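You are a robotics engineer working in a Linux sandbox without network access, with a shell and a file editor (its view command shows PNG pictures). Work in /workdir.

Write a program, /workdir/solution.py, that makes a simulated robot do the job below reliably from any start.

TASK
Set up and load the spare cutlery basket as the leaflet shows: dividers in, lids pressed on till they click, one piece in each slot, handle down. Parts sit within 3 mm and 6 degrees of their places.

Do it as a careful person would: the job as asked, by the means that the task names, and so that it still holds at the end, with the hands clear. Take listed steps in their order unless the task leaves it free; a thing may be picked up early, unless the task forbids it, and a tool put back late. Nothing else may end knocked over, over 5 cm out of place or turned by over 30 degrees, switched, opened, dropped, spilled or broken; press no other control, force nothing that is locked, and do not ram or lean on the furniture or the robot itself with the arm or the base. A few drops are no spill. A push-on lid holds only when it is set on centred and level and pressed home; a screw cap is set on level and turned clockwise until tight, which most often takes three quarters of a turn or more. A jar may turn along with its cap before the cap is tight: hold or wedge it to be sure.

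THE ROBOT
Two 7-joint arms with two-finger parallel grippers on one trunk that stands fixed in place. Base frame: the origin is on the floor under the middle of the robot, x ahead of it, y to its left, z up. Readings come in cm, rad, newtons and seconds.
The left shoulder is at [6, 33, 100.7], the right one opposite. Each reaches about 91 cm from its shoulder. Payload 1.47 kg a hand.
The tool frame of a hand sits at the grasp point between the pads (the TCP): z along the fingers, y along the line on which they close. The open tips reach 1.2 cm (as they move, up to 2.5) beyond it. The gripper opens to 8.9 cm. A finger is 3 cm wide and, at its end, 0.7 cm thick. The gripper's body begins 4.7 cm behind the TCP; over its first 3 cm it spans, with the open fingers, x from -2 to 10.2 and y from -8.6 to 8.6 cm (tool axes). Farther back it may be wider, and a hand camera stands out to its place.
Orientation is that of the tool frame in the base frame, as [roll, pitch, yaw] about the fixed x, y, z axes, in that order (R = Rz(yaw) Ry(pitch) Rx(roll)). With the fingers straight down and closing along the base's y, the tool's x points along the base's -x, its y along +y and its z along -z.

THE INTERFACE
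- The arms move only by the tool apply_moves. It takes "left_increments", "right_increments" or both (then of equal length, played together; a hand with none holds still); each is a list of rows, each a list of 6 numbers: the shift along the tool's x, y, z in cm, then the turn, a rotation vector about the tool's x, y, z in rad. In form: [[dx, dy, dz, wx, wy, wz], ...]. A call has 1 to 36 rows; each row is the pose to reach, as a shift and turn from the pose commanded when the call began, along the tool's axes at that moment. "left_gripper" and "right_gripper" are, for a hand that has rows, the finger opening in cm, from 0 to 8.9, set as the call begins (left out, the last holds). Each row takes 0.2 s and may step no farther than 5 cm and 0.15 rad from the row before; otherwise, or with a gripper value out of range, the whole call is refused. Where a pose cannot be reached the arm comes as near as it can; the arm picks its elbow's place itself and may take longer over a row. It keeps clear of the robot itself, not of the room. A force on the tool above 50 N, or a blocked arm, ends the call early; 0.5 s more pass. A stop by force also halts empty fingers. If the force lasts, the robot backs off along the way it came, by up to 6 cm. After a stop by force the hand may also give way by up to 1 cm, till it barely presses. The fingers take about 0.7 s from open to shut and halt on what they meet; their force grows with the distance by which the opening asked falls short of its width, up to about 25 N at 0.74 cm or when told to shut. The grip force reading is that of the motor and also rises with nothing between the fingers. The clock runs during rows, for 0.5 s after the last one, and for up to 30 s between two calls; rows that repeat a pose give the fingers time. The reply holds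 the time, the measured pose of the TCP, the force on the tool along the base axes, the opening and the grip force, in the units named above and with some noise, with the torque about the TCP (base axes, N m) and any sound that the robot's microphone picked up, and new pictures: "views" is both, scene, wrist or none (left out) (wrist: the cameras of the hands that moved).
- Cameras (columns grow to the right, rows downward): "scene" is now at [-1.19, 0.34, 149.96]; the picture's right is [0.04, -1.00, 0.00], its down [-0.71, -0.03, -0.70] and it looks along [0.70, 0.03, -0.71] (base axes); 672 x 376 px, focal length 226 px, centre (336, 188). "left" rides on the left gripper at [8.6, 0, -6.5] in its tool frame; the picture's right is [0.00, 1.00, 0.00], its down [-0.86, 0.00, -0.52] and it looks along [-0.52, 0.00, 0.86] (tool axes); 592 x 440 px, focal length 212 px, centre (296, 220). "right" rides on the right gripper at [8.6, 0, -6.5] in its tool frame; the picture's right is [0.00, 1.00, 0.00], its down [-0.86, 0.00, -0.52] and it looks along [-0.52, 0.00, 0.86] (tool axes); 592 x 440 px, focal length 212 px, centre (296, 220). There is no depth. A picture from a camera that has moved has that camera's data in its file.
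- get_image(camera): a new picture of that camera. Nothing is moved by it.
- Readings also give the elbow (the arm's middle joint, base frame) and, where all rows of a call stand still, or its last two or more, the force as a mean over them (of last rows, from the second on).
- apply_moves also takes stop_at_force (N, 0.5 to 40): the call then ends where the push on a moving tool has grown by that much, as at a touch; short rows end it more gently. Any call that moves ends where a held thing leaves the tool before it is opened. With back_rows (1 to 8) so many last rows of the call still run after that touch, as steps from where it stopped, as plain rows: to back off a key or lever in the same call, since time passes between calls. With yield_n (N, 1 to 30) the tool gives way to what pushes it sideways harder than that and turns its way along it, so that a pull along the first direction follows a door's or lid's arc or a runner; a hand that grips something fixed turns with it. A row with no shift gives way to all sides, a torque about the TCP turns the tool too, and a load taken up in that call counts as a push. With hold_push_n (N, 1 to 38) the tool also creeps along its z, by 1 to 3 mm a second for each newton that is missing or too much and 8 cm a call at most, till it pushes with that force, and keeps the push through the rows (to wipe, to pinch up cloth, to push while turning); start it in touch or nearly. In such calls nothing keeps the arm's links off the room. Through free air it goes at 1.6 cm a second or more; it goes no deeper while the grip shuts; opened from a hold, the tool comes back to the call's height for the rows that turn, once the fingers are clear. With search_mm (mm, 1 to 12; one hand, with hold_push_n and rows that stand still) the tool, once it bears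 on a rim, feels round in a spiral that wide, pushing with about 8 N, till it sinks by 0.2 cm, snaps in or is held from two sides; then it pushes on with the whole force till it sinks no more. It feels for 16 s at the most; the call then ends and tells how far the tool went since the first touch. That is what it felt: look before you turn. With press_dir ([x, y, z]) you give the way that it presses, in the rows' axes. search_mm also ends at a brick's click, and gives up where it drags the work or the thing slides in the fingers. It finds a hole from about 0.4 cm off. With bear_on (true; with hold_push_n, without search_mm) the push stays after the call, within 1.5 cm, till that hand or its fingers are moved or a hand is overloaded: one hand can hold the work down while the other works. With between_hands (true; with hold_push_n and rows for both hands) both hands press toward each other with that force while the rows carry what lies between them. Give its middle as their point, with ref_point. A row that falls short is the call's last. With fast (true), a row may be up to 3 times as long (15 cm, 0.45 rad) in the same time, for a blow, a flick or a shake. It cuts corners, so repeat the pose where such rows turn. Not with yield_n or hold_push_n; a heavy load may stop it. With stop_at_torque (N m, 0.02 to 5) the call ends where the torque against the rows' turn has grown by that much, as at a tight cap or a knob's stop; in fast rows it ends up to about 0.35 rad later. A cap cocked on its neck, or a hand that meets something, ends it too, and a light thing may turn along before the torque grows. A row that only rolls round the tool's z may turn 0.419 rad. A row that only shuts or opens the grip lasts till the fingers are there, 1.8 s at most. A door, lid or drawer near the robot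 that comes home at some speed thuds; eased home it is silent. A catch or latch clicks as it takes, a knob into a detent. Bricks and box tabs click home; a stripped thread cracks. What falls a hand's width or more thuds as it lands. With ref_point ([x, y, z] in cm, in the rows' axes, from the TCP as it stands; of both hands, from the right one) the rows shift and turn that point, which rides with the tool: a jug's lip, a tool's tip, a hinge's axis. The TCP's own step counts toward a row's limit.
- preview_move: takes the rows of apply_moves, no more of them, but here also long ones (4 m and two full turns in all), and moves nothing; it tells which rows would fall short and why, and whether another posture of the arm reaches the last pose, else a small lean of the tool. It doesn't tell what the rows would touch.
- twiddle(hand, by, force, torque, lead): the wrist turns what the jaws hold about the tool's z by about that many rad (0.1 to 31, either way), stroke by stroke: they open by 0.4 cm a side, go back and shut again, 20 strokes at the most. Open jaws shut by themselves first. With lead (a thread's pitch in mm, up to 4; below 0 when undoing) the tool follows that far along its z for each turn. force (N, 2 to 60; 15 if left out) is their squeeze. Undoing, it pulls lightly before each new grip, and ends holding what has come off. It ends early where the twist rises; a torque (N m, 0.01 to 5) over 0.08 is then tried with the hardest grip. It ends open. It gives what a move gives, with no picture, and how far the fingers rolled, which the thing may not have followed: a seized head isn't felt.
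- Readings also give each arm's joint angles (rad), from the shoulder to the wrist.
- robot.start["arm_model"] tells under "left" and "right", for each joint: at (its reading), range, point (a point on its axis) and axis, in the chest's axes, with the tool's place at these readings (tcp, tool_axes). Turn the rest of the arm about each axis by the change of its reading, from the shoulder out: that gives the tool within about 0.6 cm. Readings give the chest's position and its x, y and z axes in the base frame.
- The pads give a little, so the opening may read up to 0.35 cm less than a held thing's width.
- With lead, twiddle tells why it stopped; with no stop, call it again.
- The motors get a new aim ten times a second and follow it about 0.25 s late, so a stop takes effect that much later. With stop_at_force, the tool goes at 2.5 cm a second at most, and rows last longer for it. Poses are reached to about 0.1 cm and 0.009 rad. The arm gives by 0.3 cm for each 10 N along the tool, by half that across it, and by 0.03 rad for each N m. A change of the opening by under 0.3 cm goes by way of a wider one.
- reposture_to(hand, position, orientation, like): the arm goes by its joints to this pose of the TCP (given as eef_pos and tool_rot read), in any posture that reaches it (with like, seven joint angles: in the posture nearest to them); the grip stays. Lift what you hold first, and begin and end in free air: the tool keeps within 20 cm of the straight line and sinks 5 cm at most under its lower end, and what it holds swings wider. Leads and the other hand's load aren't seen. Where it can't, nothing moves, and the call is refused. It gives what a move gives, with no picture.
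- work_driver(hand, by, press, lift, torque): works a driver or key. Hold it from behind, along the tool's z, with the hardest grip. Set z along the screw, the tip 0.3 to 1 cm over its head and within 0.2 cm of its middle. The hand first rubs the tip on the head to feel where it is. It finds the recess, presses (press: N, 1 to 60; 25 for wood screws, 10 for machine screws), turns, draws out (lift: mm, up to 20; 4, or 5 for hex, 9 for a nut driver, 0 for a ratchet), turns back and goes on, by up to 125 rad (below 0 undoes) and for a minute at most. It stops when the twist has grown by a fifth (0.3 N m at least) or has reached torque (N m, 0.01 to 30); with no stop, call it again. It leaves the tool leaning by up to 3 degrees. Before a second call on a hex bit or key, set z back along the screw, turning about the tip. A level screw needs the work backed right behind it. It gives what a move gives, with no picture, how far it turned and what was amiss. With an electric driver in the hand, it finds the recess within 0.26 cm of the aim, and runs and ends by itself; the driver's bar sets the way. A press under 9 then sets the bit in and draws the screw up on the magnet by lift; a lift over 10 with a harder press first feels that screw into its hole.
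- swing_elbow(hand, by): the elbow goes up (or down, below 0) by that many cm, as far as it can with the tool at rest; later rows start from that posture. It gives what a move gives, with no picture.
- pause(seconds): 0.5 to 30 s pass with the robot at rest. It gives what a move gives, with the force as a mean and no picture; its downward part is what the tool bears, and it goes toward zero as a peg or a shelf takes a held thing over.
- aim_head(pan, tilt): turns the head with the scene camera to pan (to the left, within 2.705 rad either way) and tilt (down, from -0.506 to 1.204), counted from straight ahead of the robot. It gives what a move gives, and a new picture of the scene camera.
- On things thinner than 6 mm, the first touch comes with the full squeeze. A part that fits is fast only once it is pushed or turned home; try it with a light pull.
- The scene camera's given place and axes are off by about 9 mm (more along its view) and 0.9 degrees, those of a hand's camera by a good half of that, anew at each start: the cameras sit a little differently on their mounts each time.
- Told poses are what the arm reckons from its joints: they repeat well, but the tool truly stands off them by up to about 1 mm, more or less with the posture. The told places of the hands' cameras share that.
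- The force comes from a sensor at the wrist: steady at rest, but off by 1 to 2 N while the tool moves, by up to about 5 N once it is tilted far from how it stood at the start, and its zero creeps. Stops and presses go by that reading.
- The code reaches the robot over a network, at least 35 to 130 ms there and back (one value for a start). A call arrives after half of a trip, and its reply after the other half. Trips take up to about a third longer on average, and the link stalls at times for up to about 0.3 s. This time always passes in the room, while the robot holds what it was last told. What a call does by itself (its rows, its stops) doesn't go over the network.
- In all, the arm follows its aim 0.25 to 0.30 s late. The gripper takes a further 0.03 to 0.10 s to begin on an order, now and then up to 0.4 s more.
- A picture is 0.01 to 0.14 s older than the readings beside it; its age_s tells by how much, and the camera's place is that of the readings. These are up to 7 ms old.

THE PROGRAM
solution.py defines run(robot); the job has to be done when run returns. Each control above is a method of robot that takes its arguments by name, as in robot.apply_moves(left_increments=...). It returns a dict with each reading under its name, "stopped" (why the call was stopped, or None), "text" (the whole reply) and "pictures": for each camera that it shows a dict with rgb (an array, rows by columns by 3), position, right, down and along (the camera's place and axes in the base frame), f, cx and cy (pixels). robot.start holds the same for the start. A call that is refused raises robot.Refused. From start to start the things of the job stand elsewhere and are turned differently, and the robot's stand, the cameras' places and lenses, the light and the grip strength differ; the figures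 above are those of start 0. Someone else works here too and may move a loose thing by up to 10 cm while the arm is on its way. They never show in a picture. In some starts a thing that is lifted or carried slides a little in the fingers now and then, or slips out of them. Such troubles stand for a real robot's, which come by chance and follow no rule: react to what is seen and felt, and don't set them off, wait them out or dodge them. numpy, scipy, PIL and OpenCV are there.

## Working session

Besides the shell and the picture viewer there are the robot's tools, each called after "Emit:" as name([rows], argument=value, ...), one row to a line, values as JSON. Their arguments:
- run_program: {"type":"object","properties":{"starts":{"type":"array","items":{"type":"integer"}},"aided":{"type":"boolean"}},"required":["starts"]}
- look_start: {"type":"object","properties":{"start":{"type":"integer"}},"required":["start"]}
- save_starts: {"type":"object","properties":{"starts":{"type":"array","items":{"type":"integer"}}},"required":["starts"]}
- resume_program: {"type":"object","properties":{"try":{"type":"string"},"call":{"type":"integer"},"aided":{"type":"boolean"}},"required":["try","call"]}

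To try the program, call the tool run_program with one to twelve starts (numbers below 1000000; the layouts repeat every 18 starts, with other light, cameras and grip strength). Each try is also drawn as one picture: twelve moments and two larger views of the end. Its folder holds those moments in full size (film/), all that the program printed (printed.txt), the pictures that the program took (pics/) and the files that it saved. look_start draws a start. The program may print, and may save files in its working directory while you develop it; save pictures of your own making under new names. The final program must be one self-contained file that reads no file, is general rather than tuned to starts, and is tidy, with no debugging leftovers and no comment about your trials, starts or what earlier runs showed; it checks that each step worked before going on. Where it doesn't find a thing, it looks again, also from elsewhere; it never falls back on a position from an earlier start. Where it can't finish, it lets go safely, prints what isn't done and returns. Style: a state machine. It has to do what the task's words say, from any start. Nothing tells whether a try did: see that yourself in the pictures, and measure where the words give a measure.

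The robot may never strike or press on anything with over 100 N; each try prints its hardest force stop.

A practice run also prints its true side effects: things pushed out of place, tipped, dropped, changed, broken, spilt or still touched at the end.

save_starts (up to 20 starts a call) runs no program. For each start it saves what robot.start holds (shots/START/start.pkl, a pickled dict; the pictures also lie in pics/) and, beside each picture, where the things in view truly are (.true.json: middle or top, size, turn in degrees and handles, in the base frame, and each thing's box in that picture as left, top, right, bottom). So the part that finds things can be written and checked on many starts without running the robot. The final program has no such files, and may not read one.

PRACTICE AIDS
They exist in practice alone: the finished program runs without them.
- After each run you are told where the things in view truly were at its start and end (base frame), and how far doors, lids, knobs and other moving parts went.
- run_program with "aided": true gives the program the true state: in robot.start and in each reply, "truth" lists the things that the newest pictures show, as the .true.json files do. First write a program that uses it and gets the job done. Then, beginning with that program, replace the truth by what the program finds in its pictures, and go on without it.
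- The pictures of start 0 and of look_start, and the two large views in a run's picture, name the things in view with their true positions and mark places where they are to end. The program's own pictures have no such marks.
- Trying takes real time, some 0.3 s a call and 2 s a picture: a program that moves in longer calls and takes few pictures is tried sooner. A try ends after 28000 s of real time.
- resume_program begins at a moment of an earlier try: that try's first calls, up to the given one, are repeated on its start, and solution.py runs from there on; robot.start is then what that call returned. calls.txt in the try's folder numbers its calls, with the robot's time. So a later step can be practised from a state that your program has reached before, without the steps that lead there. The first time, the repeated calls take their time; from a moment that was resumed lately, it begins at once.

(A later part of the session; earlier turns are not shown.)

```bash
cd /workdir && cat src/d_arm.py
```

```text
# ---------------------------------------------------------------- moving

class Trouble(Exception):
    """A step did not go as planned."""


class NoWay(Trouble):
    """No move was found that serves, or the robot would not make it."""


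class Displaced(Trouble):
    """The basket is not where it was."""


class Part:
    """One part: its kind, and its pose on the table or, while it is held, in the tool frame."""

    def __init__(self, kind, pose):
        self.kind, self.pose = kind, pose

    @property
    def fallen(self):
        return self.pose[2, 2] < np.cos(np.radians(14))

    def boxes(self, frame=np.eye(4), margin=0.0):
        return boxes_at(frame @ self.pose, self.kind.boxes, margin)


class Linkage:
    """An arm's joints: where they put the tool, and which angles suit a pose best."""

    # The easy range of each joint, the strain per radian beyond it, and the strain per radian within.
    EASY = np.array([(-1.4, -0.9, -1.0, 1.15, -1.5, -0.9, -2.5), (1.4, 1.3, 1.0, 2.7, 1.5, 1.8, 2.5)])
    BEYOND = np.array((1.0, 1.0, 1.0, 3.3, 1.0, 2.0, 3.0))
    WITHIN = np.array((0.05, 0.05, 0.45, 0.0, 0.3, 0.05, 0.1))
    SEEDS = np.array([(0, 0.3, 0, 1.7, swivel, bend, roll) for swivel, bend in ((0, 1), (1.3, 0.6), (-1.3, 0.6))
                      for roll in (-2, 0, 2)], float)

    def __init__(self, model, chest):
        self.rest, self.limits = np.array(model["at"]), np.array(model["range"]).T + ((0.12,), (-0.12,))
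        self.limits[0, 3] = 0.7
        self.points = placed(chest, model["point"])
        self.axes = unit(np.array(model["axis"])) @ chest[:3, :3].T
        self.tool = chest @ pose_of(model["tcp"], np.transpose(model["tool_axes"]))
        self.wall_y = -np.inf

    def forward(self, angles):
        """For each row of angles: the tool's pose, and each joint's point and axis."""
        frames, points, axes = np.tile(np.eye(4), (len(angles), 1, 1)), [], []
        for point, axis, change in zip(self.points, self.axes, (angles - self.rest).T):
            points.append(frames[:, :3, :3] @ point + frames[:, :3, 3])
            axes.append(frames[:, :3, :3] @ axis)
            joint = np.tile(np.eye(4), (len(angles), 1, 1))
            joint[:, :3, :3] = Rotation.from_rotvec(change[:, None] * axis).as_matrix()
            joint[:, :3, 3] = point - joint[:, :3, :3] @ point
            frames = frames @ joint
        return frames @ self.tool, np.stack(points, 1), np.stack(axes, 1)

    def wall_room(self, points, axes):
        """How far the elbow, the forearm's bulge and the wrist keep from the wall on the right."""
        return np.min([points[:, 3, 1] - 7, (points - 7.5 * axes)[:, 5, 1] - 6.5, points[:, 6, 1] - 5], 0) - self.wall_y

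    def solve(self, goals, angles, ease=(3.0,) * 22):
        """From these angles on, reach each goal, easing the joints on the way; gives angles and strains.

        Strain also comes of being near the wall, or near a posture in which the joints line up.
        """
        for weight in (*ease, *[0.003] * 8):
            tools, points, axes = self.forward(angles)
            twist = Rotation.from_matrix(goals[:, :3, :3] @ tools[:, :3, :3].transpose(0, 2, 1)).as_rotvec()
            miss = np.c_[goals[:, :3, 3] - tools[:, :3, 3], 20 * twist]
            effect = np.concatenate([np.cross(axes, tools[:, None, :3, 3] - points), 20 * axes], 2)
            beyond = angles - np.clip(angles, *self.EASY)
            slope = self.BEYOND ** 2 * beyond + self.WITHIN ** 2 * angles
            stiffness = weight * (self.BEYOND ** 2 * (beyond != 0) + self.WITHIN ** 2) + 1
            step = np.linalg.solve(effect @ effect.transpose(0, 2, 1) + stiffness[:, None] * np.eye(7),
                                   effect @ miss[..., None] - weight * slope[..., None])[..., 0]
            angles = np.clip(angles + step / np.maximum(np.abs(step).max(1, keepdims=True) / 0.4, 1), *self.limits)
        strains = (((self.BEYOND * beyond) ** 2 + (self.WITHIN * angles) ** 2).sum(1)
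                   + 1.5 * np.maximum(1 - np.linalg.svd(effect, compute_uv=False)[:, -1] / 3, 0) ** 2
                   + 6 * np.maximum(1 - self.wall_room(points, axes) / 4, 0) ** 2)
        return angles, np.where(np.linalg.norm(miss, axis=1) < 0.15, strains, np.inf)

    def postures(self, goals):
        """For each goal, the angles and strains of the postures that the seeds lead to."""
        angles, strains = self.solve(np.repeat(goals, len(self.SEEDS), 0), np.tile(self.SEEDS, (len(goals), 1)))
        return angles.reshape(len(goals), -1, 7), strains.reshape(len(goals), -1)

    def strains(self, goals):
        """How hard each goal is to reach: about 0 if easy, over 2 if awkward, infinite if out of reach."""
        return self.postures(goals)[1].min(1)

    def swings(self, first, last, count):
        """That many swings from one posture to another, each ending on the straight line between them.

        Gives each one's last pose and angles, and the tool's way; nothing if the tool would stray far.
        """
        angles = np.linspace(first, last, count + 1)
        poses = self.forward(angles)[0]
        poses[:, :3, 3] = np.linspace(poses[0, :3, 3], poses[-1, :3, 3], count + 1)
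        angles, strains = self.solve(poses, angles, ease=(0.003,) * 6)
        ways = [self.forward(np.linspace(*pair, 24 // count + 1)) for pair in zip(angles, angles[1:])]
        for tools, *joints in ways:
            places, room = tools[:, :3, 3], self.wall_room(*joints)
            astray = np.linalg.norm(places - np.linspace(places[0], places[-1], len(places)), axis=1).max()
            sinks = places[:, 2].min() < places[[0, -1], 2].min() - 4
            if astray > 16 or sinks or room.min() < min(room[0], 1.0) or np.isinf(strains[1:]).any():
                return [], []
        return list(zip(poses[1:], angles[1:])), np.concatenate([way[0] for way in ways])


class Link:
    """The robot's controls, and the newest readings."""

    def __init__(self, robot):
        self.robot, self.readings = robot, dict(robot.start)

    def call(self, control, **arguments):
        try:
            reply = getattr(self.robot, control)(**arguments)
        except self.robot.Refused as refusal:
            raise NoWay(f"{control} was refused: {refusal}") from None
        self.readings.update(reply)
        return reply


class Arm:
    """One arm, with its camera and what it holds."""

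    # How far to rise before a swing, to sink after it, and to draw back toward the robot for it.
    DETOURS = ((0, 0, 0), (0, 5, 0), (5, 0, 0), (5, 5, 0), (10, 0, 0), (10, 5, 0), (5, 10, 0), (10, 10, 0), (10, 5, 6),
               (10, 10, 6), (16, 5, 0), (16, 10, 0), (16, 10, 10), (22, 10, 0), (22, 18, 0), (22, 18, 10),
               (22, 22, 16))

    def __init__(self, link, side):
        readings = link.readings
        self.link, self.side, self.sign = link, side, 1 if side == "left" else -1
        self.linkage = Linkage(readings["arm_model"][side],
                               pose_of(readings["chest position"], np.transpose(readings["chest axes"])))
        self.correction, self.load, self.grip, self.heard = np.eye(4), None, None, ""
        self.scatter, self.twists = np.zeros(3), []

    def reading(self, name):
        return np.array(self.link.readings[f"{self.side}_{name}"], float)

    @property
    def pose(self):
        return pose_of(self.reading("eef_pos"), Rotation.from_euler("xyz", self.reading("tool_rot")).as_matrix())

    @property
    def opening(self):
        return float(self.reading("gripper_width"))

    @property
    def aim(self):
        """The pose last commanded, from which rows count: the tool stands a little off it."""
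        return shift(*-self.scatter) @ self.pose

    def boxes(self):
        """The hand and what it holds, in the tool frame."""
        return hand_boxes(self.opening) + (self.load.boxes() if self.load else [])

    def holding_at(self, pose):
        """The tool's pose that brings the load to this pose."""
        return pose @ inverse(self.load.pose)

    def pads(self):
        """The place between the pads, in the load's frame: there it slides and tilts most easily."""
        return shift(*placed(inverse(self.load.pose), (0, 0, 1.5)))

    def roll_load(self, degrees):
        """Take the load as turned about its length, and so as no longer held fit to be put in."""
        self.load.pose = self.load.pose @ turn("x", degrees)
        self.grip = self.grip._replace(tool=inverse(self.load.pose), last=False)

    def sight_load(self, views, spread, screens=(), reach=10.0, shape=None):
        """Measure how the load, or that shape of it, sits in the fingers."""
        kind = self.load.kind
        fit = refine(views, self.pose @ self.load.pose, shape or kind, spread, screens, reach, self.pads())
        if fit.share < 0.35:
            raise Trouble(f"the {kind.name} does not sit in the fingers as it should")
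        self.load.pose = inverse(self.pose) @ fit.pose

    def match_load(self, views, spans, screens=(), head=True):
        """Find how far a piece has slid and tilted in the fingers."""
        pose = match_piece(views, self.pose @ self.load.pose, self.load.kind, self.pads(), spans, screens, head)
        self.load.pose = inverse(self.pose) @ pose

    def match_divider(self, view, spread):
        """Find how a divider sits in the fingers, if the picture shows its face; spread is along the tool's axes."""
        fit = match_mesh([view], self.pose @ self.load.pose, self.pose @ shift(z=1.5), spread)
        if fit.share > PLAIN_MESH:
            before, self.load.pose = self.load.pose, inverse(self.pose) @ fit.pose
            if apart(before, self.load.pose)[1] > 90:
                self.roll_load(0)
                raise NoWay("the divider is the other way up")

    def sight_hanging(self, view):
        """Measure how a piece hangs from its head."""
        self.match_load([view], (1.2, 0, 14, 3.2), head=False)
        self.sight_load([view], (0.03, 0.1, 0.05, 0.01, 1, 2), reach=6.0)
        before = likely_twist(self.twists)
        self.twists.append(before + twist_of(view, self.pose @ self.load.pose, self.load.kind))
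        self.load.pose = self.load.pose @ turn("x", likely_twist(self.twists) - before)

    def feel_load(self, lower, view):
        """The load's origin hangs that much lower than it seemed, on the same line of sight."""
        pose = self.pose @ self.load.pose
        sight = (pose - self.pose @ inverse(view.tool) @ view.camera)[:3, 3]
        self.load.pose = inverse(self.pose) @ shift(*sight * -lower / sight[2]) @ pose

    def look(self):
        picture = self.link.call("get_image", camera=self.side)["pictures"][self.side]
        return View(picture, self.pose, self.opening, self.correction)

    def order(self, control, goal, **arguments):
        """Give an order that moves the arm to a goal; tells whether a touch ended it."""
        moving = apart(self.pose, goal)[0] > 0.3
        reply = self.link.call(control, **arguments)
        miss = self.pose[:3, 3] - goal[:3, 3]
        self.scatter = 0.65 * miss * (np.linalg.norm(miss) < 0.2)
        self.heard += reply["text"]
        lost = "left the tool" in reply["text"]
        if self.load and (self.opening < 0.15 or lost and f"({self.side} hand)" in reply["text"]):
            self.load = None
            raise Trouble("the part slipped out of the fingers")
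        if "out of reach" in reply["text"]:
            raise NoWay(f"the {self.side} arm fell short")
        if moving and (lost or reply["stopped"] and "stop_at_force" not in arguments):
            raise Trouble(f"the {self.side} arm was stopped: {reply['stopped']}")
        return bool(reply["stopped"])

    def move(self, *legs, grip=None, limit=None, push=None):
        """Go straight to each (pose, cm per row), bearing down by push N; tells whether a touch of limit N ended it."""
        waypoints = [self.aim]
        for goal, pace in legs:
            start, step = waypoints[-1], step_between(waypoints[-1], goal)
            count = int(np.ceil(max(np.linalg.norm(step[:3]) / pace, np.linalg.norm(step[3:]) / 0.1) - 1e-3))
            waypoints += [start @ nudge(step * (index + 1) / count) for index in range(count)]
        waypoints = waypoints[1:] + waypoints[-1:]
        options = {"stop_at_force": limit, "hold_push_n": push, f"{self.side}_gripper": grip}
        options = {name: value for name, value in options.items() if value is not None}
        for first in range(0, len(waypoints), 36):
            rows = waypoints[first:first + 36]
            options[f"{self.side}_increments"] = [step_between(self.aim, pose).tolist() for pose in rows]
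            if self.order("apply_moves", rows[-1], **options):
                return True
        return False

    def open(self, opening):
        self.load = None
        if abs(self.opening - opening) > 0.3:
            self.move(grip=opening)

    def close(self, load, grip):
        self.move(grip=0.0)
        if self.opening < 0.2 or abs(self.opening - grip.width) > 0.33 + 0.04 * grip.width:
            raise Trouble(f"the fingers did not get hold of the {load.kind.name}")
        self.load, self.grip, self.twists = load, grip, []

    def back_off(self):
        """Let go of anything but the load, and rise till the hand and the load are well above the lids."""
        self.move(grip=0.0 if self.load else min(self.opening + 1.2, 8.8))
        lowest = placed(self.pose, skin(self.boxes()))[:, 2].min()
        rise = MAT_Z + BASKET.top + (4 if self.load else 9) - lowest
        if rise > 0:
            self.move((raised(self.pose, rise), 2))

    def travel(self, goal, obstacles):
        """Swing by the joints to a pose, in shorter swings if the robot will not make a long one."""
        route = self.route(goal, obstacles, (1, 3))
        try:
            self.follow(*route)
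        except NoWay:
            self.follow(*self.route(goal, obstacles, (3,)))

    def follow(self, before, swings, after):
        if before:
            self.move(*[(pose, 3.5) for pose in before])
        for pose, angles in swings:
            self.order("reposture_to", pose, hand=self.side, position=pose[:3, 3].tolist(), like=angles.tolist(),
                       orientation=Rotation.from_matrix(pose[:3, :3]).as_euler("xyz").tolist())
        if after:
            self.move(*[(pose, 3.0) for pose in after])

    def route(self, goal, obstacles, counts):
        """A free way to a pose: straight moves as far as need be, one of counts swings, and straight moves."""
        def room(tools):
            return clearance(np.vstack([placed(tool, points) for tool in tools]), obstacles)

        starts = np.array([shift(-back, 0, rise) @ self.pose for rise, _, back in self.DETOURS])
        ends = np.array([shift(-back / 2, 0, fall) @ goal for _, fall, back in self.DETOURS])
        now, points = np.tile(self.reading("joint angles"), (len(starts), 1)), skin(self.boxes(), 1.5)
        firsts, first_strains = self.linkage.solve(starts, now, ease=(0.003,) * 6)
        [postures], [strains] = self.linkage.postures(np.array([goal]))
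        costs = strains + 0.12 * np.abs(postures - now[0]).max(1)
        for posture in postures[np.unique(costs.round(2), return_index=True)[1][:3]]:
            lasts, last_strains = self.linkage.solve(ends, np.tile(posture, (len(ends), 1)), ease=(3.0,) * 4)
            for wanted, count, (index, (rise, fall, back)) in product((3.0, 1.5), counts, enumerate(self.DETOURS)):
                if np.isinf(last_strains[index]) or (rise and np.isinf(first_strains[index])):
                    continue
                needed = min(wanted, room([starts[index], ends[index]]) - 0.2)
                swings, way = self.linkage.swings(firsts[index], lasts[index], count) if needed > 1.0 else ([], [])
                if swings and room(way) >= needed:
                    return ([raised(starts[0], rise - back / 2), starts[index]] if rise else [],
                            swings[:-1] + [(ends[index], lasts[index])],
                            [raised(goal, fall - back / 4), goal] if fall else [])
        raise NoWay(f"the {self.side} arm found no free way")
```

```bash
cd /workdir && cat src/e_bench.py
```

```text
# ---------------------------------------------------------------- what is known of the table

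TABLE = box((25, 130), (-90, 90), (MAT_Z - 10, MAT_Z))
# In the frame of the basket as first found: where loose parts may lie, the room that the leaflet may
# take up, and the wall to the right of the table.
WORKTOP = box((-23.5, 10.5), (-58, 58), (-1, 1))
LEAFLET = box((10.5, 45), (-35, 35), (0, 27))
WALL = box((-90, 45), (-80, -64.5), (-70, 90))


def middle_of(part):
    return placed(part.pose, part.kind.boxes[0].pose[:3, 3])


def settled(pose):
    """A part's measured pose, taken as level unless it clearly tilts."""
    return pose if pose[2, 2] < np.cos(np.radians(3.5)) else levelled(pose, pose[2, 3])


def is_new(part, others):
    return clearance([middle_of(part)], [one for other in others for one in other.boxes()]) > 0.6


class Bench:
    """The basket, the parts that are in it and those that are loose, as last seen."""

    def __init__(self):
        self.basket = self.home = self.front = None
        self.loose, self.holders, self.stands, self.fitted = [], [], [], []

    @property
    def worktop(self):
        return boxes_at(self.home, [WORKTOP])[0]

    def loaded_basket(self):
        return boxes_at(self.basket, BASKET.body) + [one for part in self.fitted for one in part.boxes(self.basket)]

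    def obstacles(self, but=None):
        """Everything on the table but one loose part."""
        if self.basket is None:
            return [box((25, 130), (-90, 90), (MAT_Z, MAT_Z + 12))]
        loose = [one for part in self.loose if part is not but for one in part.boxes()]
        return self.holders + boxes_at(self.home, [LEAFLET, WALL]) + self.loaded_basket() + loose

    def note_loose(self, parts):
        """Take these for the loose parts; the first ones seen also tell where the stands and rails are."""
        self.loose = sorted(parts, key=lambda part: -part.pose[1, 3])
        if self.front is None:
            self.holders = [one for part in parts for one in boxes_at(settled(part.pose), part.kind.holder)]
            dividers = [part.pose[:3, 3] for part in parts if part.kind is DIVIDER]
            self.front = shift(*np.median(dividers or [placed(self.basket, (-16, 0, 0))], axis=0)[:2], MAT_Z)

    def standing(self, frame):
        """The boxes of the cutlery that stands in the basket."""
        return [one for part in self.fitted if part.kind in PIECES for one in part.boxes(frame)]

    def fit_basket(self, view, guess, spread, screens=()):
        assembly = Assembly([(part.kind, part.pose) for part in self.fitted if part.kind not in PIECES])
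        screens = list(screens) + self.standing(guess)
        return surest(refine([view], guess, assembly, spread, screens, reach, shift(z=BASKET.top)) for reach in (4, 10))

    def find_basket(self, view, centre):
        """Look for the basket all round a place; tells whether it is there."""
        guesses = guess_baskets(view, centre) + ([] if self.basket is None else [self.basket])
        pose, share = surest(self.fit_basket(view, guess, (1, 1, 0.7, 1, 1, 3)) for guess in guesses)
        if share > 0.55:
            self.basket = levelled(pose @ shift(z=BASKET.top), MAT_Z)
            self.home = self.basket if self.home is None else self.home
        return share > 0.55

    def sight_basket(self, view, screens=()):
        """The basket's pose as this picture shows it."""
        fit = self.fit_basket(view, self.basket, (0.5, 0.5, 0.15, 0.3, 0.3, 2), screens)
        if fit.share < 0.5:
            raise Displaced("the basket is not where it was")
        self.basket = levelled(fit.pose @ shift(z=BASKET.top), MAT_Z)
        return levelled(fit.pose @ shift(z=BASKET.top), fit.pose[2, 3])

    def sight_lid(self, view, place):
        """The basket's pose, that of a lid near this place in the basket's frame, and the share seen of it."""
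        basket = self.sight_basket(view, boxes_at(self.basket @ place, LID.boxes, 0.2))
        fit = refine([view], basket @ place, LID, (0.4, 0.4, 0.4, 3, 3, 3))
        return basket, inverse(basket) @ fit.pose, fit.share

    def sight_loose(self, view, part, expected):
        """A loose part's pose from close by; of poses that are the same for it, the one nearest to expected."""
        kind, centre = part.kind, middle_of(part)
        if kind is DIVIDER and part.fallen:
            fit = match_mesh([view], expected, expected @ kind.boxes[0].pose, (0.5, 0.1, 0.5, 1.5, 3, 1.5))
            near = [fit.pose if fit.share > PLAIN_MESH else expected]
        else:
            near = [pose for pose in find_parts(view, kind, centre[:2], (9, 9), self.loaded_basket(), expected)
                    if np.linalg.norm(middle_of(Part(kind, pose)) - centre) < 2]
        if not near:
            raise Trouble(f"the {kind.name} is not where it was")
        pose = lying_pose(view, near[0], kind) @ face_up(expected) if kind in PIECES else settled(near[0])
        return min((pose @ turn("z", flip) for flip in kind.flips), key=lambda one: apart(one, expected)[1])


# ---------------------------------------------------------------- planning

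# Which arm takes which loose part, by which end and which of its grips; and whether it only lays the part
# down to be taken anew.
Plan = namedtuple("Plan", "cost arm part flip grip relay", defaults=(None, None, 0, 0, False))
# The grip with which the other hand takes a part over, and the pose in which it is offered.
Passing = namedtuple("Passing", "cost grip offer", defaults=(None, None))


def camera_at(place, way, lean):
    """The tool's pose that puts its camera at a place, toward the heading way and leaning that way."""
    return shift(*place) @ turn("z", way) @ tool_over(0, 0, lean, depth=0) @ shift(-8.6, 0, 6.5)


def crowding(points, obstacles, wanted):
    """A cost for points that come nearer to something than wanted; infinite where they touch."""
    room = clearance(points, obstacles)
    return 3 * max(1 - room / wanted, 0) if room > 0 else np.inf


def reach_costs(arm, tools, distance):
    """The arm's greatest strain on the way to each tool pose from that far back."""
    goals = np.array([backed(tool, distance * part) for tool in tools for part in (0, 0.5, 1)])
    return arm.linkage.strains(goals).reshape(-1, 3).max(1) if len(goals) else np.zeros(0)


def grip_costs(arm, pose, grips):
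    """How well the arm can hold a part at this pose with each grip."""
    return reach_costs(arm, [pose @ grip.tool for grip in grips], 10) + [grip.dislike for grip in grips]


def approach_cost(kind, pose, grip, obstacles):
    """How close the open hand comes to other things on its way to a grip; infinite if there is no room."""
    tool = pose @ grip.tool
    if np.isinf(grip.dislike) or tool[2, 2] > -0.6:
        return np.inf
    if placed(tool, hand_skin(grip.width))[:, 2].min() < floor_under(kind, pose) - 0.05:
        return np.inf
    way = [placed(backed(tool, distance), hand_skin(grip.opening)) for distance in (-grip.sink, 3)]
    return crowding(np.vstack(way), obstacles, 0.6)


def cheapest(options, costs, aim):
    if not np.isfinite(costs).any():
        raise NoWay(f"there is no way to {aim}")
    return options[int(np.argmin(costs))]


def ways_to_take(bench, arms, part, tried):
    """Plans that only pick a part up, each with its grip; one like a tool pose already tried costs more."""
    kind, obstacles, ways = part.kind, bench.obstacles(but=part), []
    for flip in kind.flips:
        pose = settled(part.pose) @ turn("z", flip)
        grips = kind.grips(pose)
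        repeats = [sum(np.less(apart(pose @ grip.tool, tool), (1.2, 8)).all() for tool in tried) for grip in grips]
        costs = 1.5 * np.array(repeats) + [approach_cost(kind, pose, grip, obstacles) for grip in grips]
        free = np.flatnonzero(np.isfinite(costs))
        for arm in arms:
            strains = grip_costs(arm, pose, [grips[index] for index in free])
            ways += [(Plan(costs[index] + strain, arm, part, flip, index), grips[index])
                     for index, strain in zip(free, strains)]
    return sorted(ways, key=lambda way: way[0].cost)


def plan_passing(bench, giver, held, taker, step, most=np.inf):
    """The cheapest way to hand over a part held with some grip and put it in, unless that costs more than most."""
    grips, giving = step.kind.last_grips(), boxes_at(held.tool, hand_boxes(held.opening))
    costs = (np.minimum(grip_costs(taker, bench.basket @ step.place, grips), 20)
             + [crowding(placed(grip.tool, hand_skin(grip.opening)), giving, 1.5) for grip in grips])
    cost, grip = costs.min(), grips[costs.argmin()]
    if cost + 0.5 >= most:
        return Passing(np.inf)
    offers = [bench.front @ offer for offer in step.kind.offers(taker.sign, held)]
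    points, obstacles = skin(giving + boxes_at(grip.tool, hand_boxes(grip.opening)), 1.5), [TABLE] + bench.obstacles()
    wrists = placed(held.tool, (0, 0, -20)) - placed(grip.tool, (0, 0, -20))
    crossing = [max(12 - giver.sign * offer[1, :3] @ wrists, 0) for offer in offers]
    costs = (reach_costs(giver, [offer @ held.tool for offer in offers], 5)
             + reach_costs(taker, [offer @ grip.tool for offer in offers], 8)
             + [crowding(placed(offer, points), obstacles, 2.5) for offer in offers] + crossing)
    return Passing(cost + costs.min(), grip, offers[costs.argmin()])


def plan_step(bench, arms, step, tried):
    """The cheapest plan for a step.  Parts are preferred in their order, and a fallen one before the rest."""
    kind, place, best = step.kind, bench.basket @ step.place, Plan(np.inf)
    relaying = min(grip_costs(arm, place, kind.last_grips()).min() for arm in arms) + (3 if kind is LID else 5)
    for index, part in enumerate(part for part in bench.loose if part.kind is kind):
        rank = index + 3 * (not part.fallen)
        for plan, grip in ways_to_take(bench, arms, part, tried) if best.cost > rank + 4 else []:
            cost, taker = plan.cost + rank, arms[plan.arm is arms[0]]
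            if cost >= best.cost:
                break
            if grip.last:
                placing = grip_costs(plan.arm, place, [grip])[0]
            else:
                placing = plan_passing(bench, plan.arm, grip, taker, step, min(best.cost - cost, relaying)).cost
            plan = plan._replace(cost=cost + min(placing, relaying), relay=relaying < placing)
            best = min(best, plan, key=lambda one: one.cost)
    return best


def plan_spot(bench, arm, taker):
    """Where an arm can put its load for the taker to pick it up: in a stand, or on a free spot of the table."""
    kind, obstacles = arm.load.kind, bench.obstacles() + boxes_at(shift(z=-2), [TABLE])
    if kind is DIVIDER and arm.opening < 1:
        spots = [stand @ turn("z", flip) for stand in bench.stands for flip in kind.flips]
        obstacles = [one for one in obstacles if not any(one is holder for holder in bench.holders)]
    else:
        spots = [bench.front @ shift(x, y) @ lying
                 for x in (0, -2.5, 4) for y in range(-48, 49, 6) for lying in kind.lying]
    spots = [spot for spot in spots if arm.holding_at(spot)[2, 2] < 0]
    tools = [arm.holding_at(spot) for spot in spots]
    points = np.vstack([hand_skin(arm.grip.opening), skin(arm.load.boxes(), 0.35)])
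    costs = reach_costs(arm, tools, 6)
    for index in np.flatnonzero(np.isfinite(costs)):
        costs[index] += crowding(placed(tools[index], points), obstacles, 1.0)
        costs[index] += 0.02 * np.linalg.norm(spots[index][:2, 3] - bench.front[:2, 3])
    best, least = None, np.inf
    for index in np.argsort(costs):
        if costs[index] + 1 < least:
            ways = ways_to_take(bench, [taker], Part(kind, spots[index]), [])
            cost = costs[index] + min([plan.cost for plan, _ in ways] + [10])
            best, least = (spots[index], cost) if cost < least else (best, least)
    if best is None:
        raise NoWay(f"there is no way to lay the {kind.name} down")
    return best


def plan_drag(bench, arms, part):
    """How to pull a part to where there is room to grip it: the arm, the tool's pose on it, and the shift."""
    kind, middle, obstacles = part.kind, middle_of(part), bench.obstacles(but=part)
    points = skin(part.boxes(shift(z=0.3)), 0.5)

    def pull_cost(pull):
        x, y, _ = placed(inverse(bench.worktop.pose) @ pull, middle)
        room = clearance(np.vstack([points + share * pull[:3, 3] for share in (0.5, 1)]), obstacles)
        if room < 0 or not within(x, y, *bench.worktop.half[:2] - 4):
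            return np.inf
        pose = pull @ part.pose
        gripping = min(approach_cost(kind, pose, grip, obstacles) + grip.dislike for grip in kind.grips(pose))
        return min(gripping, 10) - min(room, 2) + 0.2 * np.linalg.norm(pull[:3, 3])

    pulls = [shift(*placed(turn("z", way), (length, 0, 0))) for length in (2.5, 5) for way in range(0, 360, 30)]
    pull = cheapest(pulls, [pull_cost(pull) for pull in pulls], f"take a {kind.name}")
    options = [(arm, shift(*middle) @ turn("z", way) @ tool_over(0, kind.boxes[0].half.min() + corner_drop(lean), lean))
               for arm in arms for way in (0, 45, -45, 90, -90) for lean in (0, 15)]
    costs = [reach_costs(arm, [tool, pull @ tool], 8).max()
             + crowding(np.vstack([placed(one, hand_skin(0.0)) for one in (tool, pull @ tool)]), obstacles, 1.0)
             for arm, tool in options]
    return *cheapest(options, costs, f"reach a {kind.name}"), pull
```

```bash
cd /workdir && sed -n 1,260p src/f_job.py
```

```text
# ---------------------------------------------------------------- the job

class State(Enum):
    FIND_BASKET = auto()
    CALIBRATE = auto()
    INSPECT = auto()
    SEARCH = auto()
    SURVEY = auto()
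    CHOOSE = auto()
    DRAG = auto()
    PICK = auto()
    LAY_DOWN = auto()
    INSERT_DIVIDER = auto()
    SET_LID = auto()
    PRESS_LID = auto()
    HAND_OVER = auto()
    INSERT_PIECE = auto()
    RECOVER = auto()
    FINISH = auto()
    DONE = auto()


# For each step: how often it may go wrong, how often a grip may be set about, and how often the table is searched.
MOST_TROUBLES, MOST_TRIES, MOST_SEARCHES = 7, 14, 3


class Job:
    """The state machine.  Each state has a method of its name, which gives the next state."""

    def __init__(self, robot):
        link = Link(robot)
        self.arms = [Arm(link, "left"), Arm(link, "right")]
        self.bench, self.todo = Bench(), list(STEPS)
        self.parked, self.calibrated = [], []
        self.plan = self.arm = None
        self.troubles, self.tried, self.searches, self.overview = [], [], 0, []

    def run(self, state=State.FIND_BASKET):
        while state is not State.DONE:
            try:
                state = getattr(self, state.name.lower())()
            except (Trouble, ValueError) as trouble:
                print(f"{self.todo[0].label if self.todo else 'at the end'}: {trouble}")
                self.troubles.append(trouble)
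                state = State.RECOVER

    # ------------------------------------------------------------ helpers

    @property
    def step(self):
        return self.todo[0]

    def other(self, arm):
        return self.arms[arm is self.arms[0]]

    def hands(self):
        return [one for arm in self.arms for one in boxes_at(arm.pose, hand_boxes(arm.opening), 0.15)]

    def lacking(self, kind, parts):
        """Whether fewer of a kind are among these parts than are still needed."""
        return sum(part.kind is kind for part in parts) < sum(step.kind is kind for step in self.todo)

    def go(self, arm, goal):
        """Bring one hand to a pose, with the other out of the way unless it offers a part."""
        other = self.other(arm)
        if not other.load:
            self.park(other)
        self.parked = [side for side in self.parked if side != arm.side]
        arm.travel(goal, [TABLE] + self.bench.obstacles() + boxes_at(other.pose, other.boxes()))

    def park(self, arm):
        if arm.side not in self.parked:
            other = self.other(arm)
            arm.travel(camera_at((40, 40 * arm.sign, MAT_Z + 39), -40 * arm.sign, 15),
                       [TABLE] + self.bench.obstacles() + boxes_at(other.pose, other.boxes()))
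            self.parked.append(arm.side)

    def look_from(self, place, lean=31):
        """A picture from a place, straight down unless the hand leans more, by the hand that gets there best."""
        arms = [arm for arm in self.arms if arm.load] or self.arms
        options = [(arm, camera_at(place, way, lean)) for arm in arms for way in (0, -35 * arm.sign)]
        costs = [arm.linkage.strains(np.array([tool]))[0] + 0.02 * abs(place[1] - 33 * arm.sign)
                 + 0.01 * abs(heading(tool)) for arm, tool in options]
        arm, tool = cheapest(options, costs, "look there")
        if not arm.load:
            arm.open(0.0)
        self.go(arm, tool)
        return arm.look()

    def lid_place(self):
        """Where the lid of this step's bay lies on the basket."""
        return next(part.pose for part in self.bench.fitted
                    if part.kind is LID and abs(part.pose[1, 3] - self.step.place[1, 3]) < 1)

    def pressing(self, arm, pose):
        """The tool's pose with its finger tips on top of this step's divider or lid, near the middle."""
        top = self.step.kind.top
        presses = [Grip(tool_over(1.5 * np.cos(np.radians(lean)), top + corner_drop(lean), lean), dislike)
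                   for lean, dislike in ((20, 0.0), (30, 0.2), (42, 0.6))]
        return pose @ cheapest(presses, grip_costs(arm, pose, presses), "press there").tool

    def step_done(self, pose):
        """Note the part as fitted.  Fallen parts may have leant on it, so they are to be found anew."""
        self.bench.fitted.append(Part(self.todo.pop(0).kind, pose))
        self.bench.loose = [part for part in self.bench.loose if not part.fallen]
        self.troubles, self.tried, self.searches = [], [], 0
        return State.CHOOSE

    # ------------------------------------------------------------ finding

    def find_basket(self):
        middle = np.array((68, -4)) if self.bench.basket is None else self.bench.basket[:2, 3]
        for x, y in middle + ((0, 0), (0, 24), (0, -24), (10, 0), (-10, 0)):
            if self.bench.find_basket(self.look_from((x - 14, y, MAT_Z + 40)), (x, y)):
                if self.arm:
                    return self.use_load() if self.arm.load else State.INSPECT
                for arm in self.arms:
                    arm.linkage.wall_y = placed(self.bench.home, WALL.pose[:3, 3] + WALL.half)[1]
                return State.CALIBRATE
        raise Trouble("the basket is nowhere to be seen")

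    def calibrate(self):
        """Each hand looks at the basket's rim from several sides, to learn how its camera sits."""
        for arm in sorted(self.arms, key=lambda arm: arm.side in self.parked):
            if arm.side in self.calibrated:
                continue
            side = arm.sign
            tools = [camera_at(placed(self.bench.basket, (x, y * side, BASKET.top + z)), way * side, lean)
                     for x, y, z, way, lean in ((-5, 2, 20, 0, 31), (-10, 10, 20, -90, 45),
                                                (-18, 4, 13, -170, -35), (-11, 13, 17, 90, -10))]
            arm.open(0.0)
            views = []
            for tool, strain in zip(tools, arm.linkage.strains(np.array(tools))):
                if np.isfinite(strain):
                    self.go(arm, tool)
                    views.append(arm.look())
            arm.correction, fit = calibrate(views, self.bench.basket)
            if len(views) < 2 or fit.share < 0.62:
                raise Trouble(f"the {arm.side} camera's pictures of the basket do not agree")
            self.bench.basket = levelled(fit.pose, MAT_Z)
            self.calibrated.append(arm.side)
        return State.SEARCH

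    def inspect(self):
        """After trouble, look or feel whether this step's part has come to its place all the same."""
        arm, kind, place = self.arm, self.step.kind, self.step.place
        if kind in PIECES:
            view = self.look_from(placed(self.bench.basket, (place[0, 3] - 20, place[1, 3], 27)), lean=55)
            there = stands_out(view, kind, self.bench.sight_basket(view) @ place)
            return self.step_done(place) if there else State.SEARCH
        tool = self.pressing(arm, self.bench.basket @ place)
        arm.open(0.0)
        self.go(arm, raised(tool, 8))
        arm.move((raised(tool, 1), 0.5), (raised(tool, -1), 0.2), limit=8)
        height = arm.pose[2, 3] - tool[2, 3]
        arm.move((raised(tool, max(height, 0) + 7) @ shift(-5), 3))
        if kind is LID:
            return State.PRESS_LID if -0.5 < height < 1.0 else State.SEARCH
        return self.step_done(place) if abs(height) < 0.45 else State.SEARCH

    def search(self):
        """Look the table over for loose parts, each time from other places."""
        x, z, y = ((-21, 32, 33), (-12, 38, 26), (-26, 27, 38))[self.searches % 3]
        bench, wanted, parts = self.bench, self.step.kind, []
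        self.searches, self.overview = self.searches + 1, []
        stretches = [(y, 33), (0, 0), (-y, -33)]
        for camera_y, middle_y in stretches[::-1] if "left" in self.parked else stretches:
            self.overview.append(self.look_from(placed(bench.home, (x, camera_y, z))))
            centre, size = placed(bench.home, (-8, middle_y, 0))[:2], (24, 26 if middle_y else 16)
            for kind in {step.kind for step in self.todo}:
                poses = find_parts(self.overview[-1], kind, centre, size, bench.loaded_basket())
                parts += [Part(kind, pose) for pose in poses if is_new(Part(kind, pose), parts)]
        covered = [part for part in bench.loose if part.kind is not wanted and self.lacking(part.kind, parts)
                   and is_new(part, parts)]
        if wanted not in PIECES and len(self.troubles) > 1 and self.tried:
            parts = [part for part in parts if part.kind is not wanted or is_new(part, [self.plan.part])]
        bench.note_loose(parts + covered)
        return State.SURVEY if wanted not in PIECES and self.lacking(wanted, parts) else State.CHOOSE

    def survey(self):
        """Look from several sides at grey that no known part explains: a missing part may have fallen there."""
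        bench, kind = self.bench, self.step.kind
        for x, y, _ in stray_spots(self.overview, bench.obstacles(), bench.worktop)[:2]:
            views = []
            for ahead, aside, lean in ((0, 14, 20), (-7, 0, 20), (8, 0, 0), (0, -14, 20)):
                with suppress(NoWay):
                    views.append(self.look_from((x + ahead, y + aside, MAT_Z + 24), lean))
            pose = find_fallen(views, kind, (x, y), bench.obstacles(), bench.worktop) if len(views) > 1 else None
            if pose is not None:
                bench.loose.insert(0, Part(kind, pose))
            if not self.lacking(kind, bench.loose):
                break
        return State.CHOOSE

    # ------------------------------------------------------------ taking a part

    def choose(self):
        """Settle the part, arm and grip for the next step."""
        if not self.todo or len(self.tried) >= MOST_TRIES:
            return State.FINISH
        kind = self.step.kind
        if self.lacking(kind, self.bench.loose) and self.searches < MOST_SEARCHES:
            return State.SEARCH
        if not any(part.kind is kind for part in self.bench.loose):
            raise Trouble(f"no loose {kind.name} is to be seen")
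        plan = plan_step(self.bench, self.arms, self.step, self.tried)
        if np.isinf(plan.cost):
            return State.DRAG
        self.plan, self.arm, plan.arm.heard = plan, plan.arm, ""
        return State.PICK

    def drag(self):
        """With shut finger tips on its face, pull a part that no grip can reach to where there is more room."""
        part = max((part for part in self.bench.loose if part.kind is self.step.kind), key=lambda part: part.fallen)
        arm, tool, pull = plan_drag(self.bench, self.arms, part)
        self.plan, self.arm = Plan(0, arm, part), arm
        self.tried.append(tool)
        arm.open(0.0)
        self.go(arm, raised(tool, 8))
        arm.move((raised(tool, 3), 2.5))
        if arm.move((raised(tool, 1), 0.4), (raised(tool, -0.6), 0.2), limit=3):
            arm.move((pull @ arm.pose, 0.4), push=4)
        arm.move((raised(arm.pose, 8), 3))
        return State.SEARCH

    def pick(self):
        """Look at the part again from just above, then take it.  Wide open fingers first feel for the mat."""
        arm, part, kind = self.arm, self.plan.part, self.step.kind
        planned = settled(part.pose) @ turn("z", self.plan.flip)
        grip = kind.grips(planned)[self.plan.grip]
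        self.tried.append(planned @ grip.tool)
        arm.open(grip.opening)
        self.go(arm, backed(planned @ grip.tool, 9))
        part.pose = self.bench.sight_loose(arm.look(), part, planned)
        grip = kind.grips(part.pose)[self.plan.grip]
        crowded = np.isinf(approach_cost(kind, part.pose, grip, self.bench.obstacles(but=part)))
        if crowded or apart(part.pose, planned)[1] > 15:
            return State.CHOOSE
        tool, feeling = part.pose @ grip.tool, grip.sink > 0.3
        arm.move((backed(tool, 3), 3))
        touched = arm.move((backed(tool, 0.6), 0.5), (backed(tool, -(grip.sink + 0.35) * feeling), 0.2), limit=4)
        if touched:
            short = (arm.pose - tool)[:3, 3] @ (backed(tool, 1) - tool)[:3, 3] + grip.sink
            if short > grip.slack:
                raise Trouble(f"the fingers met something above the {kind.name}")
            tool = backed(tool, short - 0.6 * grip.sink + 0.05)
        if touched or feeling:
            arm.move((tool, 1))
        arm.close(Part(kind, inverse(tool) @ part.pose), grip)
        self.bench.loose.remove(part)
        if kind is DIVIDER and not part.fallen:
            self.bench.stands.append(part.pose)
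        if kind in PIECES and arm.opening < grip.width:
            # It lay on its side: laid down askew, it will topple flat.
            arm.roll_load(30)
            self.plan = self.plan._replace(relay=True)
        arm.move((raised(tool, 2), 1), (raised(tool, 6), 2.5))
        return self.use_load()

    def use_load(self):
```

```bash
cd /workdir && sed -n 261,520p src/f_job.py
```

```text
        """The state that goes on with the part in the hand."""
        if self.plan.relay:
            return State.LAY_DOWN
        if not self.arm.grip.last:
            return State.HAND_OVER
        return {DIVIDER: State.INSERT_DIVIDER, LID: State.SET_LID}.get(self.step.kind, State.INSERT_PIECE)

    def lay_down(self):
        """Put the part down, to be taken by the other hand or anew by the same one."""
        self.set_aside(self.arm, self.other(self.plan.arm) if self.plan.relay else self.plan.arm)
        return State.CHOOSE

    def set_aside(self, arm, taker):
        """Set the load down for the taker.  A divider that does not stand there is to be found anew."""
        kind, opening, spot = arm.load.kind, arm.grip.opening, plan_spot(self.bench, arm, taker)
        tool = arm.holding_at(spot)
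        self.go(arm, raised(tool, 6))
        tool = raised(tool, max(MAT_Z - placed(tool, skin(hand_boxes(arm.opening)))[:, 2].min(), 0))
        arm.move((raised(tool, 2), 2.5))
        arm.move((raised(tool, 0.6), 0.3), (raised(tool, -1), 0.15), limit=3)
        arm.open(opening)
        if kind is DIVIDER and Part(kind, spot).fallen:
            self.searches = 0
        else:
            self.bench.loose.insert(0, Part(kind, spot))
        arm.move((raised(tool, 8), 3))

    def hand_over(self):
        """One hand offers the part over the mat, and the other takes it with a grip for putting it in."""
        giver, taker = self.arm, self.other(self.arm)
        cost, grip, offer = plan_passing(self.bench, giver, giver.grip, taker, self.step)
        if np.isinf(cost):
            raise NoWay("there is no way to hand the part over")
        self.go(giver, giver.holding_at(offer))
        taker.open(grip.opening)
        self.go(taker, offer @ grip.tool @ shift(z=-5.5))
        for _ in range(4):
            self.sight_offer(giver, taker)
            tool = giver.pose @ giver.load.pose @ grip.tool
            distance, angle = apart(tool, offer @ grip.tool)
            if distance < 1.0 and angle < 4:
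                break
            giver.move((giver.holding_at(offer), 1.5))
        else:
            raise Trouble("the part does not stay as it is offered")
        taker.move((tool @ shift(z=-3.5), 2))
        if taker.move((tool, 0.5), limit=4):
            raise Trouble("the fingers met the offered part")
        taker.close(Part(giver.load.kind, inverse(grip.tool)), grip)
        self.arm = taker
        giver.open(giver.grip.opening)
        giver.move((backed(giver.pose, 6) @ shift(z=-1), 2.5))
        return self.use_load()

    def sight_offer(self, giver, taker):
        """Measure how the offered part sits in the giver's fingers."""
        if giver.load.kind is DIVIDER:
            giver.match_divider(giver.look(), (0.4, 0.05, 0.5, 5, 12, 1))
        else:
            views, hands = (giver.look(), taker.look()), self.hands()
            giver.match_load(views, (1.5, 0.6, 24, 0), hands)
            giver.sight_load(views[:1], (0.15, 0.2, 0.1, 0.5, 0.5, 0.7), hands, 6.0)
            if views[1].camera[2, 2] < 0:
                giver.sight_load(views[1:], (0.15, 0.2, 0.1, 0.3, 1.5, 0.3), hands, 10.0, giver.load.kind.head)

    # ------------------------------------------------------------ dividers and lids

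    def insert_divider(self):
        """Hold the divider over its grooves, where the other hand sees how it sits, and feel it in.

        Both cameras see the basket, by which the one's picture is brought in line with the other's.
        """
        arm, watcher, place = self.arm, self.other(self.arm), self.step.place
        mouth = BASKET.top - BASKET.floor
        above = raised(self.bench.basket @ place, mouth + 3.5)
        self.go(arm, arm.holding_at(above))
        tools = [above @ turn("z", way * watcher.sign) @ camera_at((-17, 0, 13), 0, lean)
                 for way in (-90, -70, -55) for lean in (60, 72)]
        self.go(watcher, cheapest(tools, watcher.linkage.strains(np.array(tools)), "see the divider's face"))
        for aside in ((0, 0), (0.12, 0), (-0.12, 0), (0, 0.12), (0, -0.12)):
            view, screens = watcher.look(), self.hands() + arm.load.boxes(arm.pose, 0.15)
            watched = self.bench.sight_basket(view, screens)
            basket = self.bench.sight_basket(arm.look(), screens)
            view.camera = levelled(basket, 0) @ inverse(levelled(watched, 0)) @ view.camera
            arm.match_divider(view, (1, 0, 1, 0, 7, 0))
            seat = arm.holding_at(basket @ shift(*aside) @ place)
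            arm.move((raised(seat, mouth + 2), 2), (raised(seat, mouth + 0.5), 1))
            if not arm.move((raised(seat, mouth - 1.2), 0.15), limit=4):
                break
            arm.move((raised(seat, mouth + 3.5), 1))
        else:
            raise Trouble("the divider does not go into its grooves")
        arm.move((raised(seat, 0.6), 0.5), (raised(seat, -0.4), 0.15), limit=6)
        if arm.pose[2, 3] > seat[2, 3] + 2:
            raise Trouble("the divider sticks half way")
        arm.open(arm.grip.opening)
        arm.move((raised(seat, 8), 3))
        view = arm.look()
        goal = self.bench.sight_basket(view) @ place
        fit = refine([view], goal, DIVIDER, (0.1, 0.3, 0.3, 0.1, 2, 2), reach=4.0, pivot=shift(z=DIVIDER.top))
        if fit.share < 0.4 or apart(fit.pose, goal)[0] > 0.5:
            raise Trouble("the divider is not seen in its grooves")
        return self.step_done(place)

    def set_lid(self):
        """Lower the lid over its two pegs; if it comes to rest on top of them, lift it and aim anew."""
        arm, place = self.arm, self.step.place
        self.go(arm, raised(arm.holding_at(self.bench.basket @ place), 3.5))
        for aside in ((0, 0), (0, 0), (0, 0), (0.25, 0), (-0.25, 0), (0, 0.25), (0, -0.25)):
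            view = arm.look()
            arm.sight_load([view], (0.4, 0.2, 0.3, 1, 5, 1))
            basket = self.bench.sight_basket(view, arm.load.boxes(arm.pose, 0.15))
            seat = arm.holding_at(basket @ shift(*aside) @ place)
            distance, angle = apart(arm.pose, raised(seat, 3.2))
            if distance < 0.9 and angle < 2.5:
                arm.move((raised(seat, 1.3), 1))
                arm.move((raised(seat, -0.3), 0.1), limit=5)
                if arm.pose[2, 3] < seat[2, 3] + 0.5:
                    break
            arm.move((raised(seat, 3), 1))
        else:
            raise Trouble("the lid does not go over its pegs")
        arm.open(arm.grip.opening)
        arm.move((raised(seat, 7), 3))
        return State.PRESS_LID

    def press_lid(self):
        """Press on the lid's middle, beside the slot, till it clicks."""
        arm, place = self.arm, self.step.place
        basket, lid, share = self.bench.sight_lid(arm.look(), place)
        if share < 0.5 or np.linalg.norm((lid - place)[:2, 3]) > 0.35:
            raise Trouble("the lid is not seen over its pegs")
        tool = self.pressing(arm, basket @ place)
        arm.move((raised(tool, 4), 3), grip=2.6)
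        for force in (20, 30):
            arm.move((raised(tool, 0.9), 2))
            arm.move((raised(tool, -1.5), 0.12), limit=force)
            if "snap" in arm.heard or "click" in arm.heard:
                break
        else:
            raise Trouble("the lid did not click")
        arm.move((raised(tool, 7) @ shift(-5), 3))
        _, lid, share = self.bench.sight_lid(arm.look(), place)
        if share < 0.5 or apart(lid, place)[0] > 0.35:
            raise Trouble("the lid is not home")
        return self.step_done(shift(*lid[:2, 3], BASKET.top))

    # ------------------------------------------------------------ cutlery

    def insert_piece(self):
        """Lower the handle into its slot leaning, one corner first; draw that to the walls and right it."""
        arm, kind, along = self.arm, self.step.kind, self.step.place[0, 3]
        slot = shift(along, 0, BASKET.floor - BASKET.top) @ turn("y", -90)
        corner = shift(along - kind.half_thickness, -kind.width / 2, LID.top)

        def holding(x, y, z, lean=1.0):
            """The tool's pose for the handle's corner this far from its place in the slot's mouth."""
            leaning = corner @ shift(x, y, z) @ turn("y", -14 * lean) @ turn("x", 10 * lean) @ inverse(corner)
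            return arm.holding_at(lid @ leaning @ raised(slot, MOUTH))

        lid = self.bench.basket @ self.lid_place()
        self.go(arm, holding(-10.5 - along, 0, 3.5))
        view = arm.look()
        arm.sight_hanging(view)
        if shows_back(view, arm.pose @ arm.load.pose, kind):
            arm.roll_load(180)
            return State.LAY_DOWN
        self.bench.sight_basket(view, arm.load.boxes(arm.pose, 0.15))
        basket = self.bench.basket
        lid = basket @ self.lid_place()
        arm.move((holding(LID.slots[-1] - along, 0.35, 3.3), 2.5), (holding(0.33, 0.35, 1.8), 1.5))
        for x in (0.33, 0.33, 0.33, 0.0, 0.6):
            view = arm.look()
            arm.sight_hanging(view)
            lid, share = refine([view], basket @ self.lid_place(), LID, (0.15, 0.15, 0.01, 0.01, 0.01, 0.5),
                                arm.load.boxes(arm.pose, 0.15) + self.bench.standing(basket), 5.0)
            if share < 0.4:
                raise Displaced("the slot is not where it was")
            distance, angle = apart(arm.pose, holding(0.33, 0.35, 1.8))
            if distance < 1.2 and angle < 4:
                if arm.move((holding(x, 0.35, 0.7), 0.4), (holding(x, 0.35, -1.0), 0.1), limit=2.5):
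                    arm.feel_load(0.8 * (arm.pose - holding(x, 0.35, -0.19))[2, 3], view)
                z = (arm.pose - holding(x, 0.35, 0))[2, 3]
                righting = [(holding(-0.2, -0.2, z - 0.6 * part, 1 - part), 2) for part in (0.25, 0.5, 0.75, 1)]
                if not arm.move((holding(-0.2, -0.2, z), 0.15), *righting, (holding(0, 0, z - 1.4, 0), 0.3), limit=7):
                    break
                arm.move((raised(arm.pose, 2), 0.5))
            arm.move((holding(0.33, 0.35, 1.8), 1.5))
        else:
            raise Trouble("the handle does not go into its slot")
        seat, opening = arm.holding_at(lid @ slot), kind.head.width + 1.0
        hand, standing = skin(hand_boxes(opening), 0.4), self.bench.standing(basket)
        height = next((height for height in np.arange(0.2, 4, 0.25)
                       if clearance(placed(raised(seat, height), hand), standing) > 0.4), 4.0)
        arm.move((raised(seat, height), 0.5), limit=5)
        if arm.pose[2, 3] > seat[2, 3] + height + 2:
            raise Trouble("the handle sticks in its slot")
        arm.open(opening)
        arm.move((arm.pose @ shift(z=-4), 2), (raised(arm.pose @ shift(z=-6), 2), 2.5))
        view = arm.look()
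        if not stands_out(view, kind, self.bench.sight_basket(view) @ self.lid_place() @ slot):
            raise Trouble("the piece is not seen in its slot")
        return self.step_done(self.lid_place() @ slot)

    # ------------------------------------------------------------ trouble, and the end

    def clear_hands(self):
        for arm in sorted(self.arms, key=lambda arm: bool(arm.load)):
            if arm.side not in self.parked:
                arm.back_off()

    def recover(self):
        """Get the hands clear and take stock anew.  A load is put down, or by turns taken on by another way."""
        if len(self.troubles) > MOST_TROUBLES:
            return State.FINISH
        self.clear_hands()
        if not (self.arm and self.arm.load) or isinstance(self.troubles[-1], Displaced):
            return State.FIND_BASKET
        blocked = [isinstance(trouble, NoWay) for trouble in self.troubles]
        if blocked[-1] and sum(blocked) % 2:
            self.park(self.arm)
            return self.use_load()
        return State.LAY_DOWN

    def finish(self):
        undone = [step.label for step in self.todo]
        print("Not done: " + ", ".join(undone) if undone else "The basket is set up and loaded.")
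        if self.troubles:
            with suppress(Trouble):
                self.clear_hands()
        for arm in self.arms:
            try:
                if arm.load:
                    self.set_aside(arm, arm)
                self.park(arm)
            except Trouble as trouble:
                print(f"The {arm.side} hand stays where it is: {trouble}")
        return State.DONE


def run(robot):
    Job(robot).run()
```

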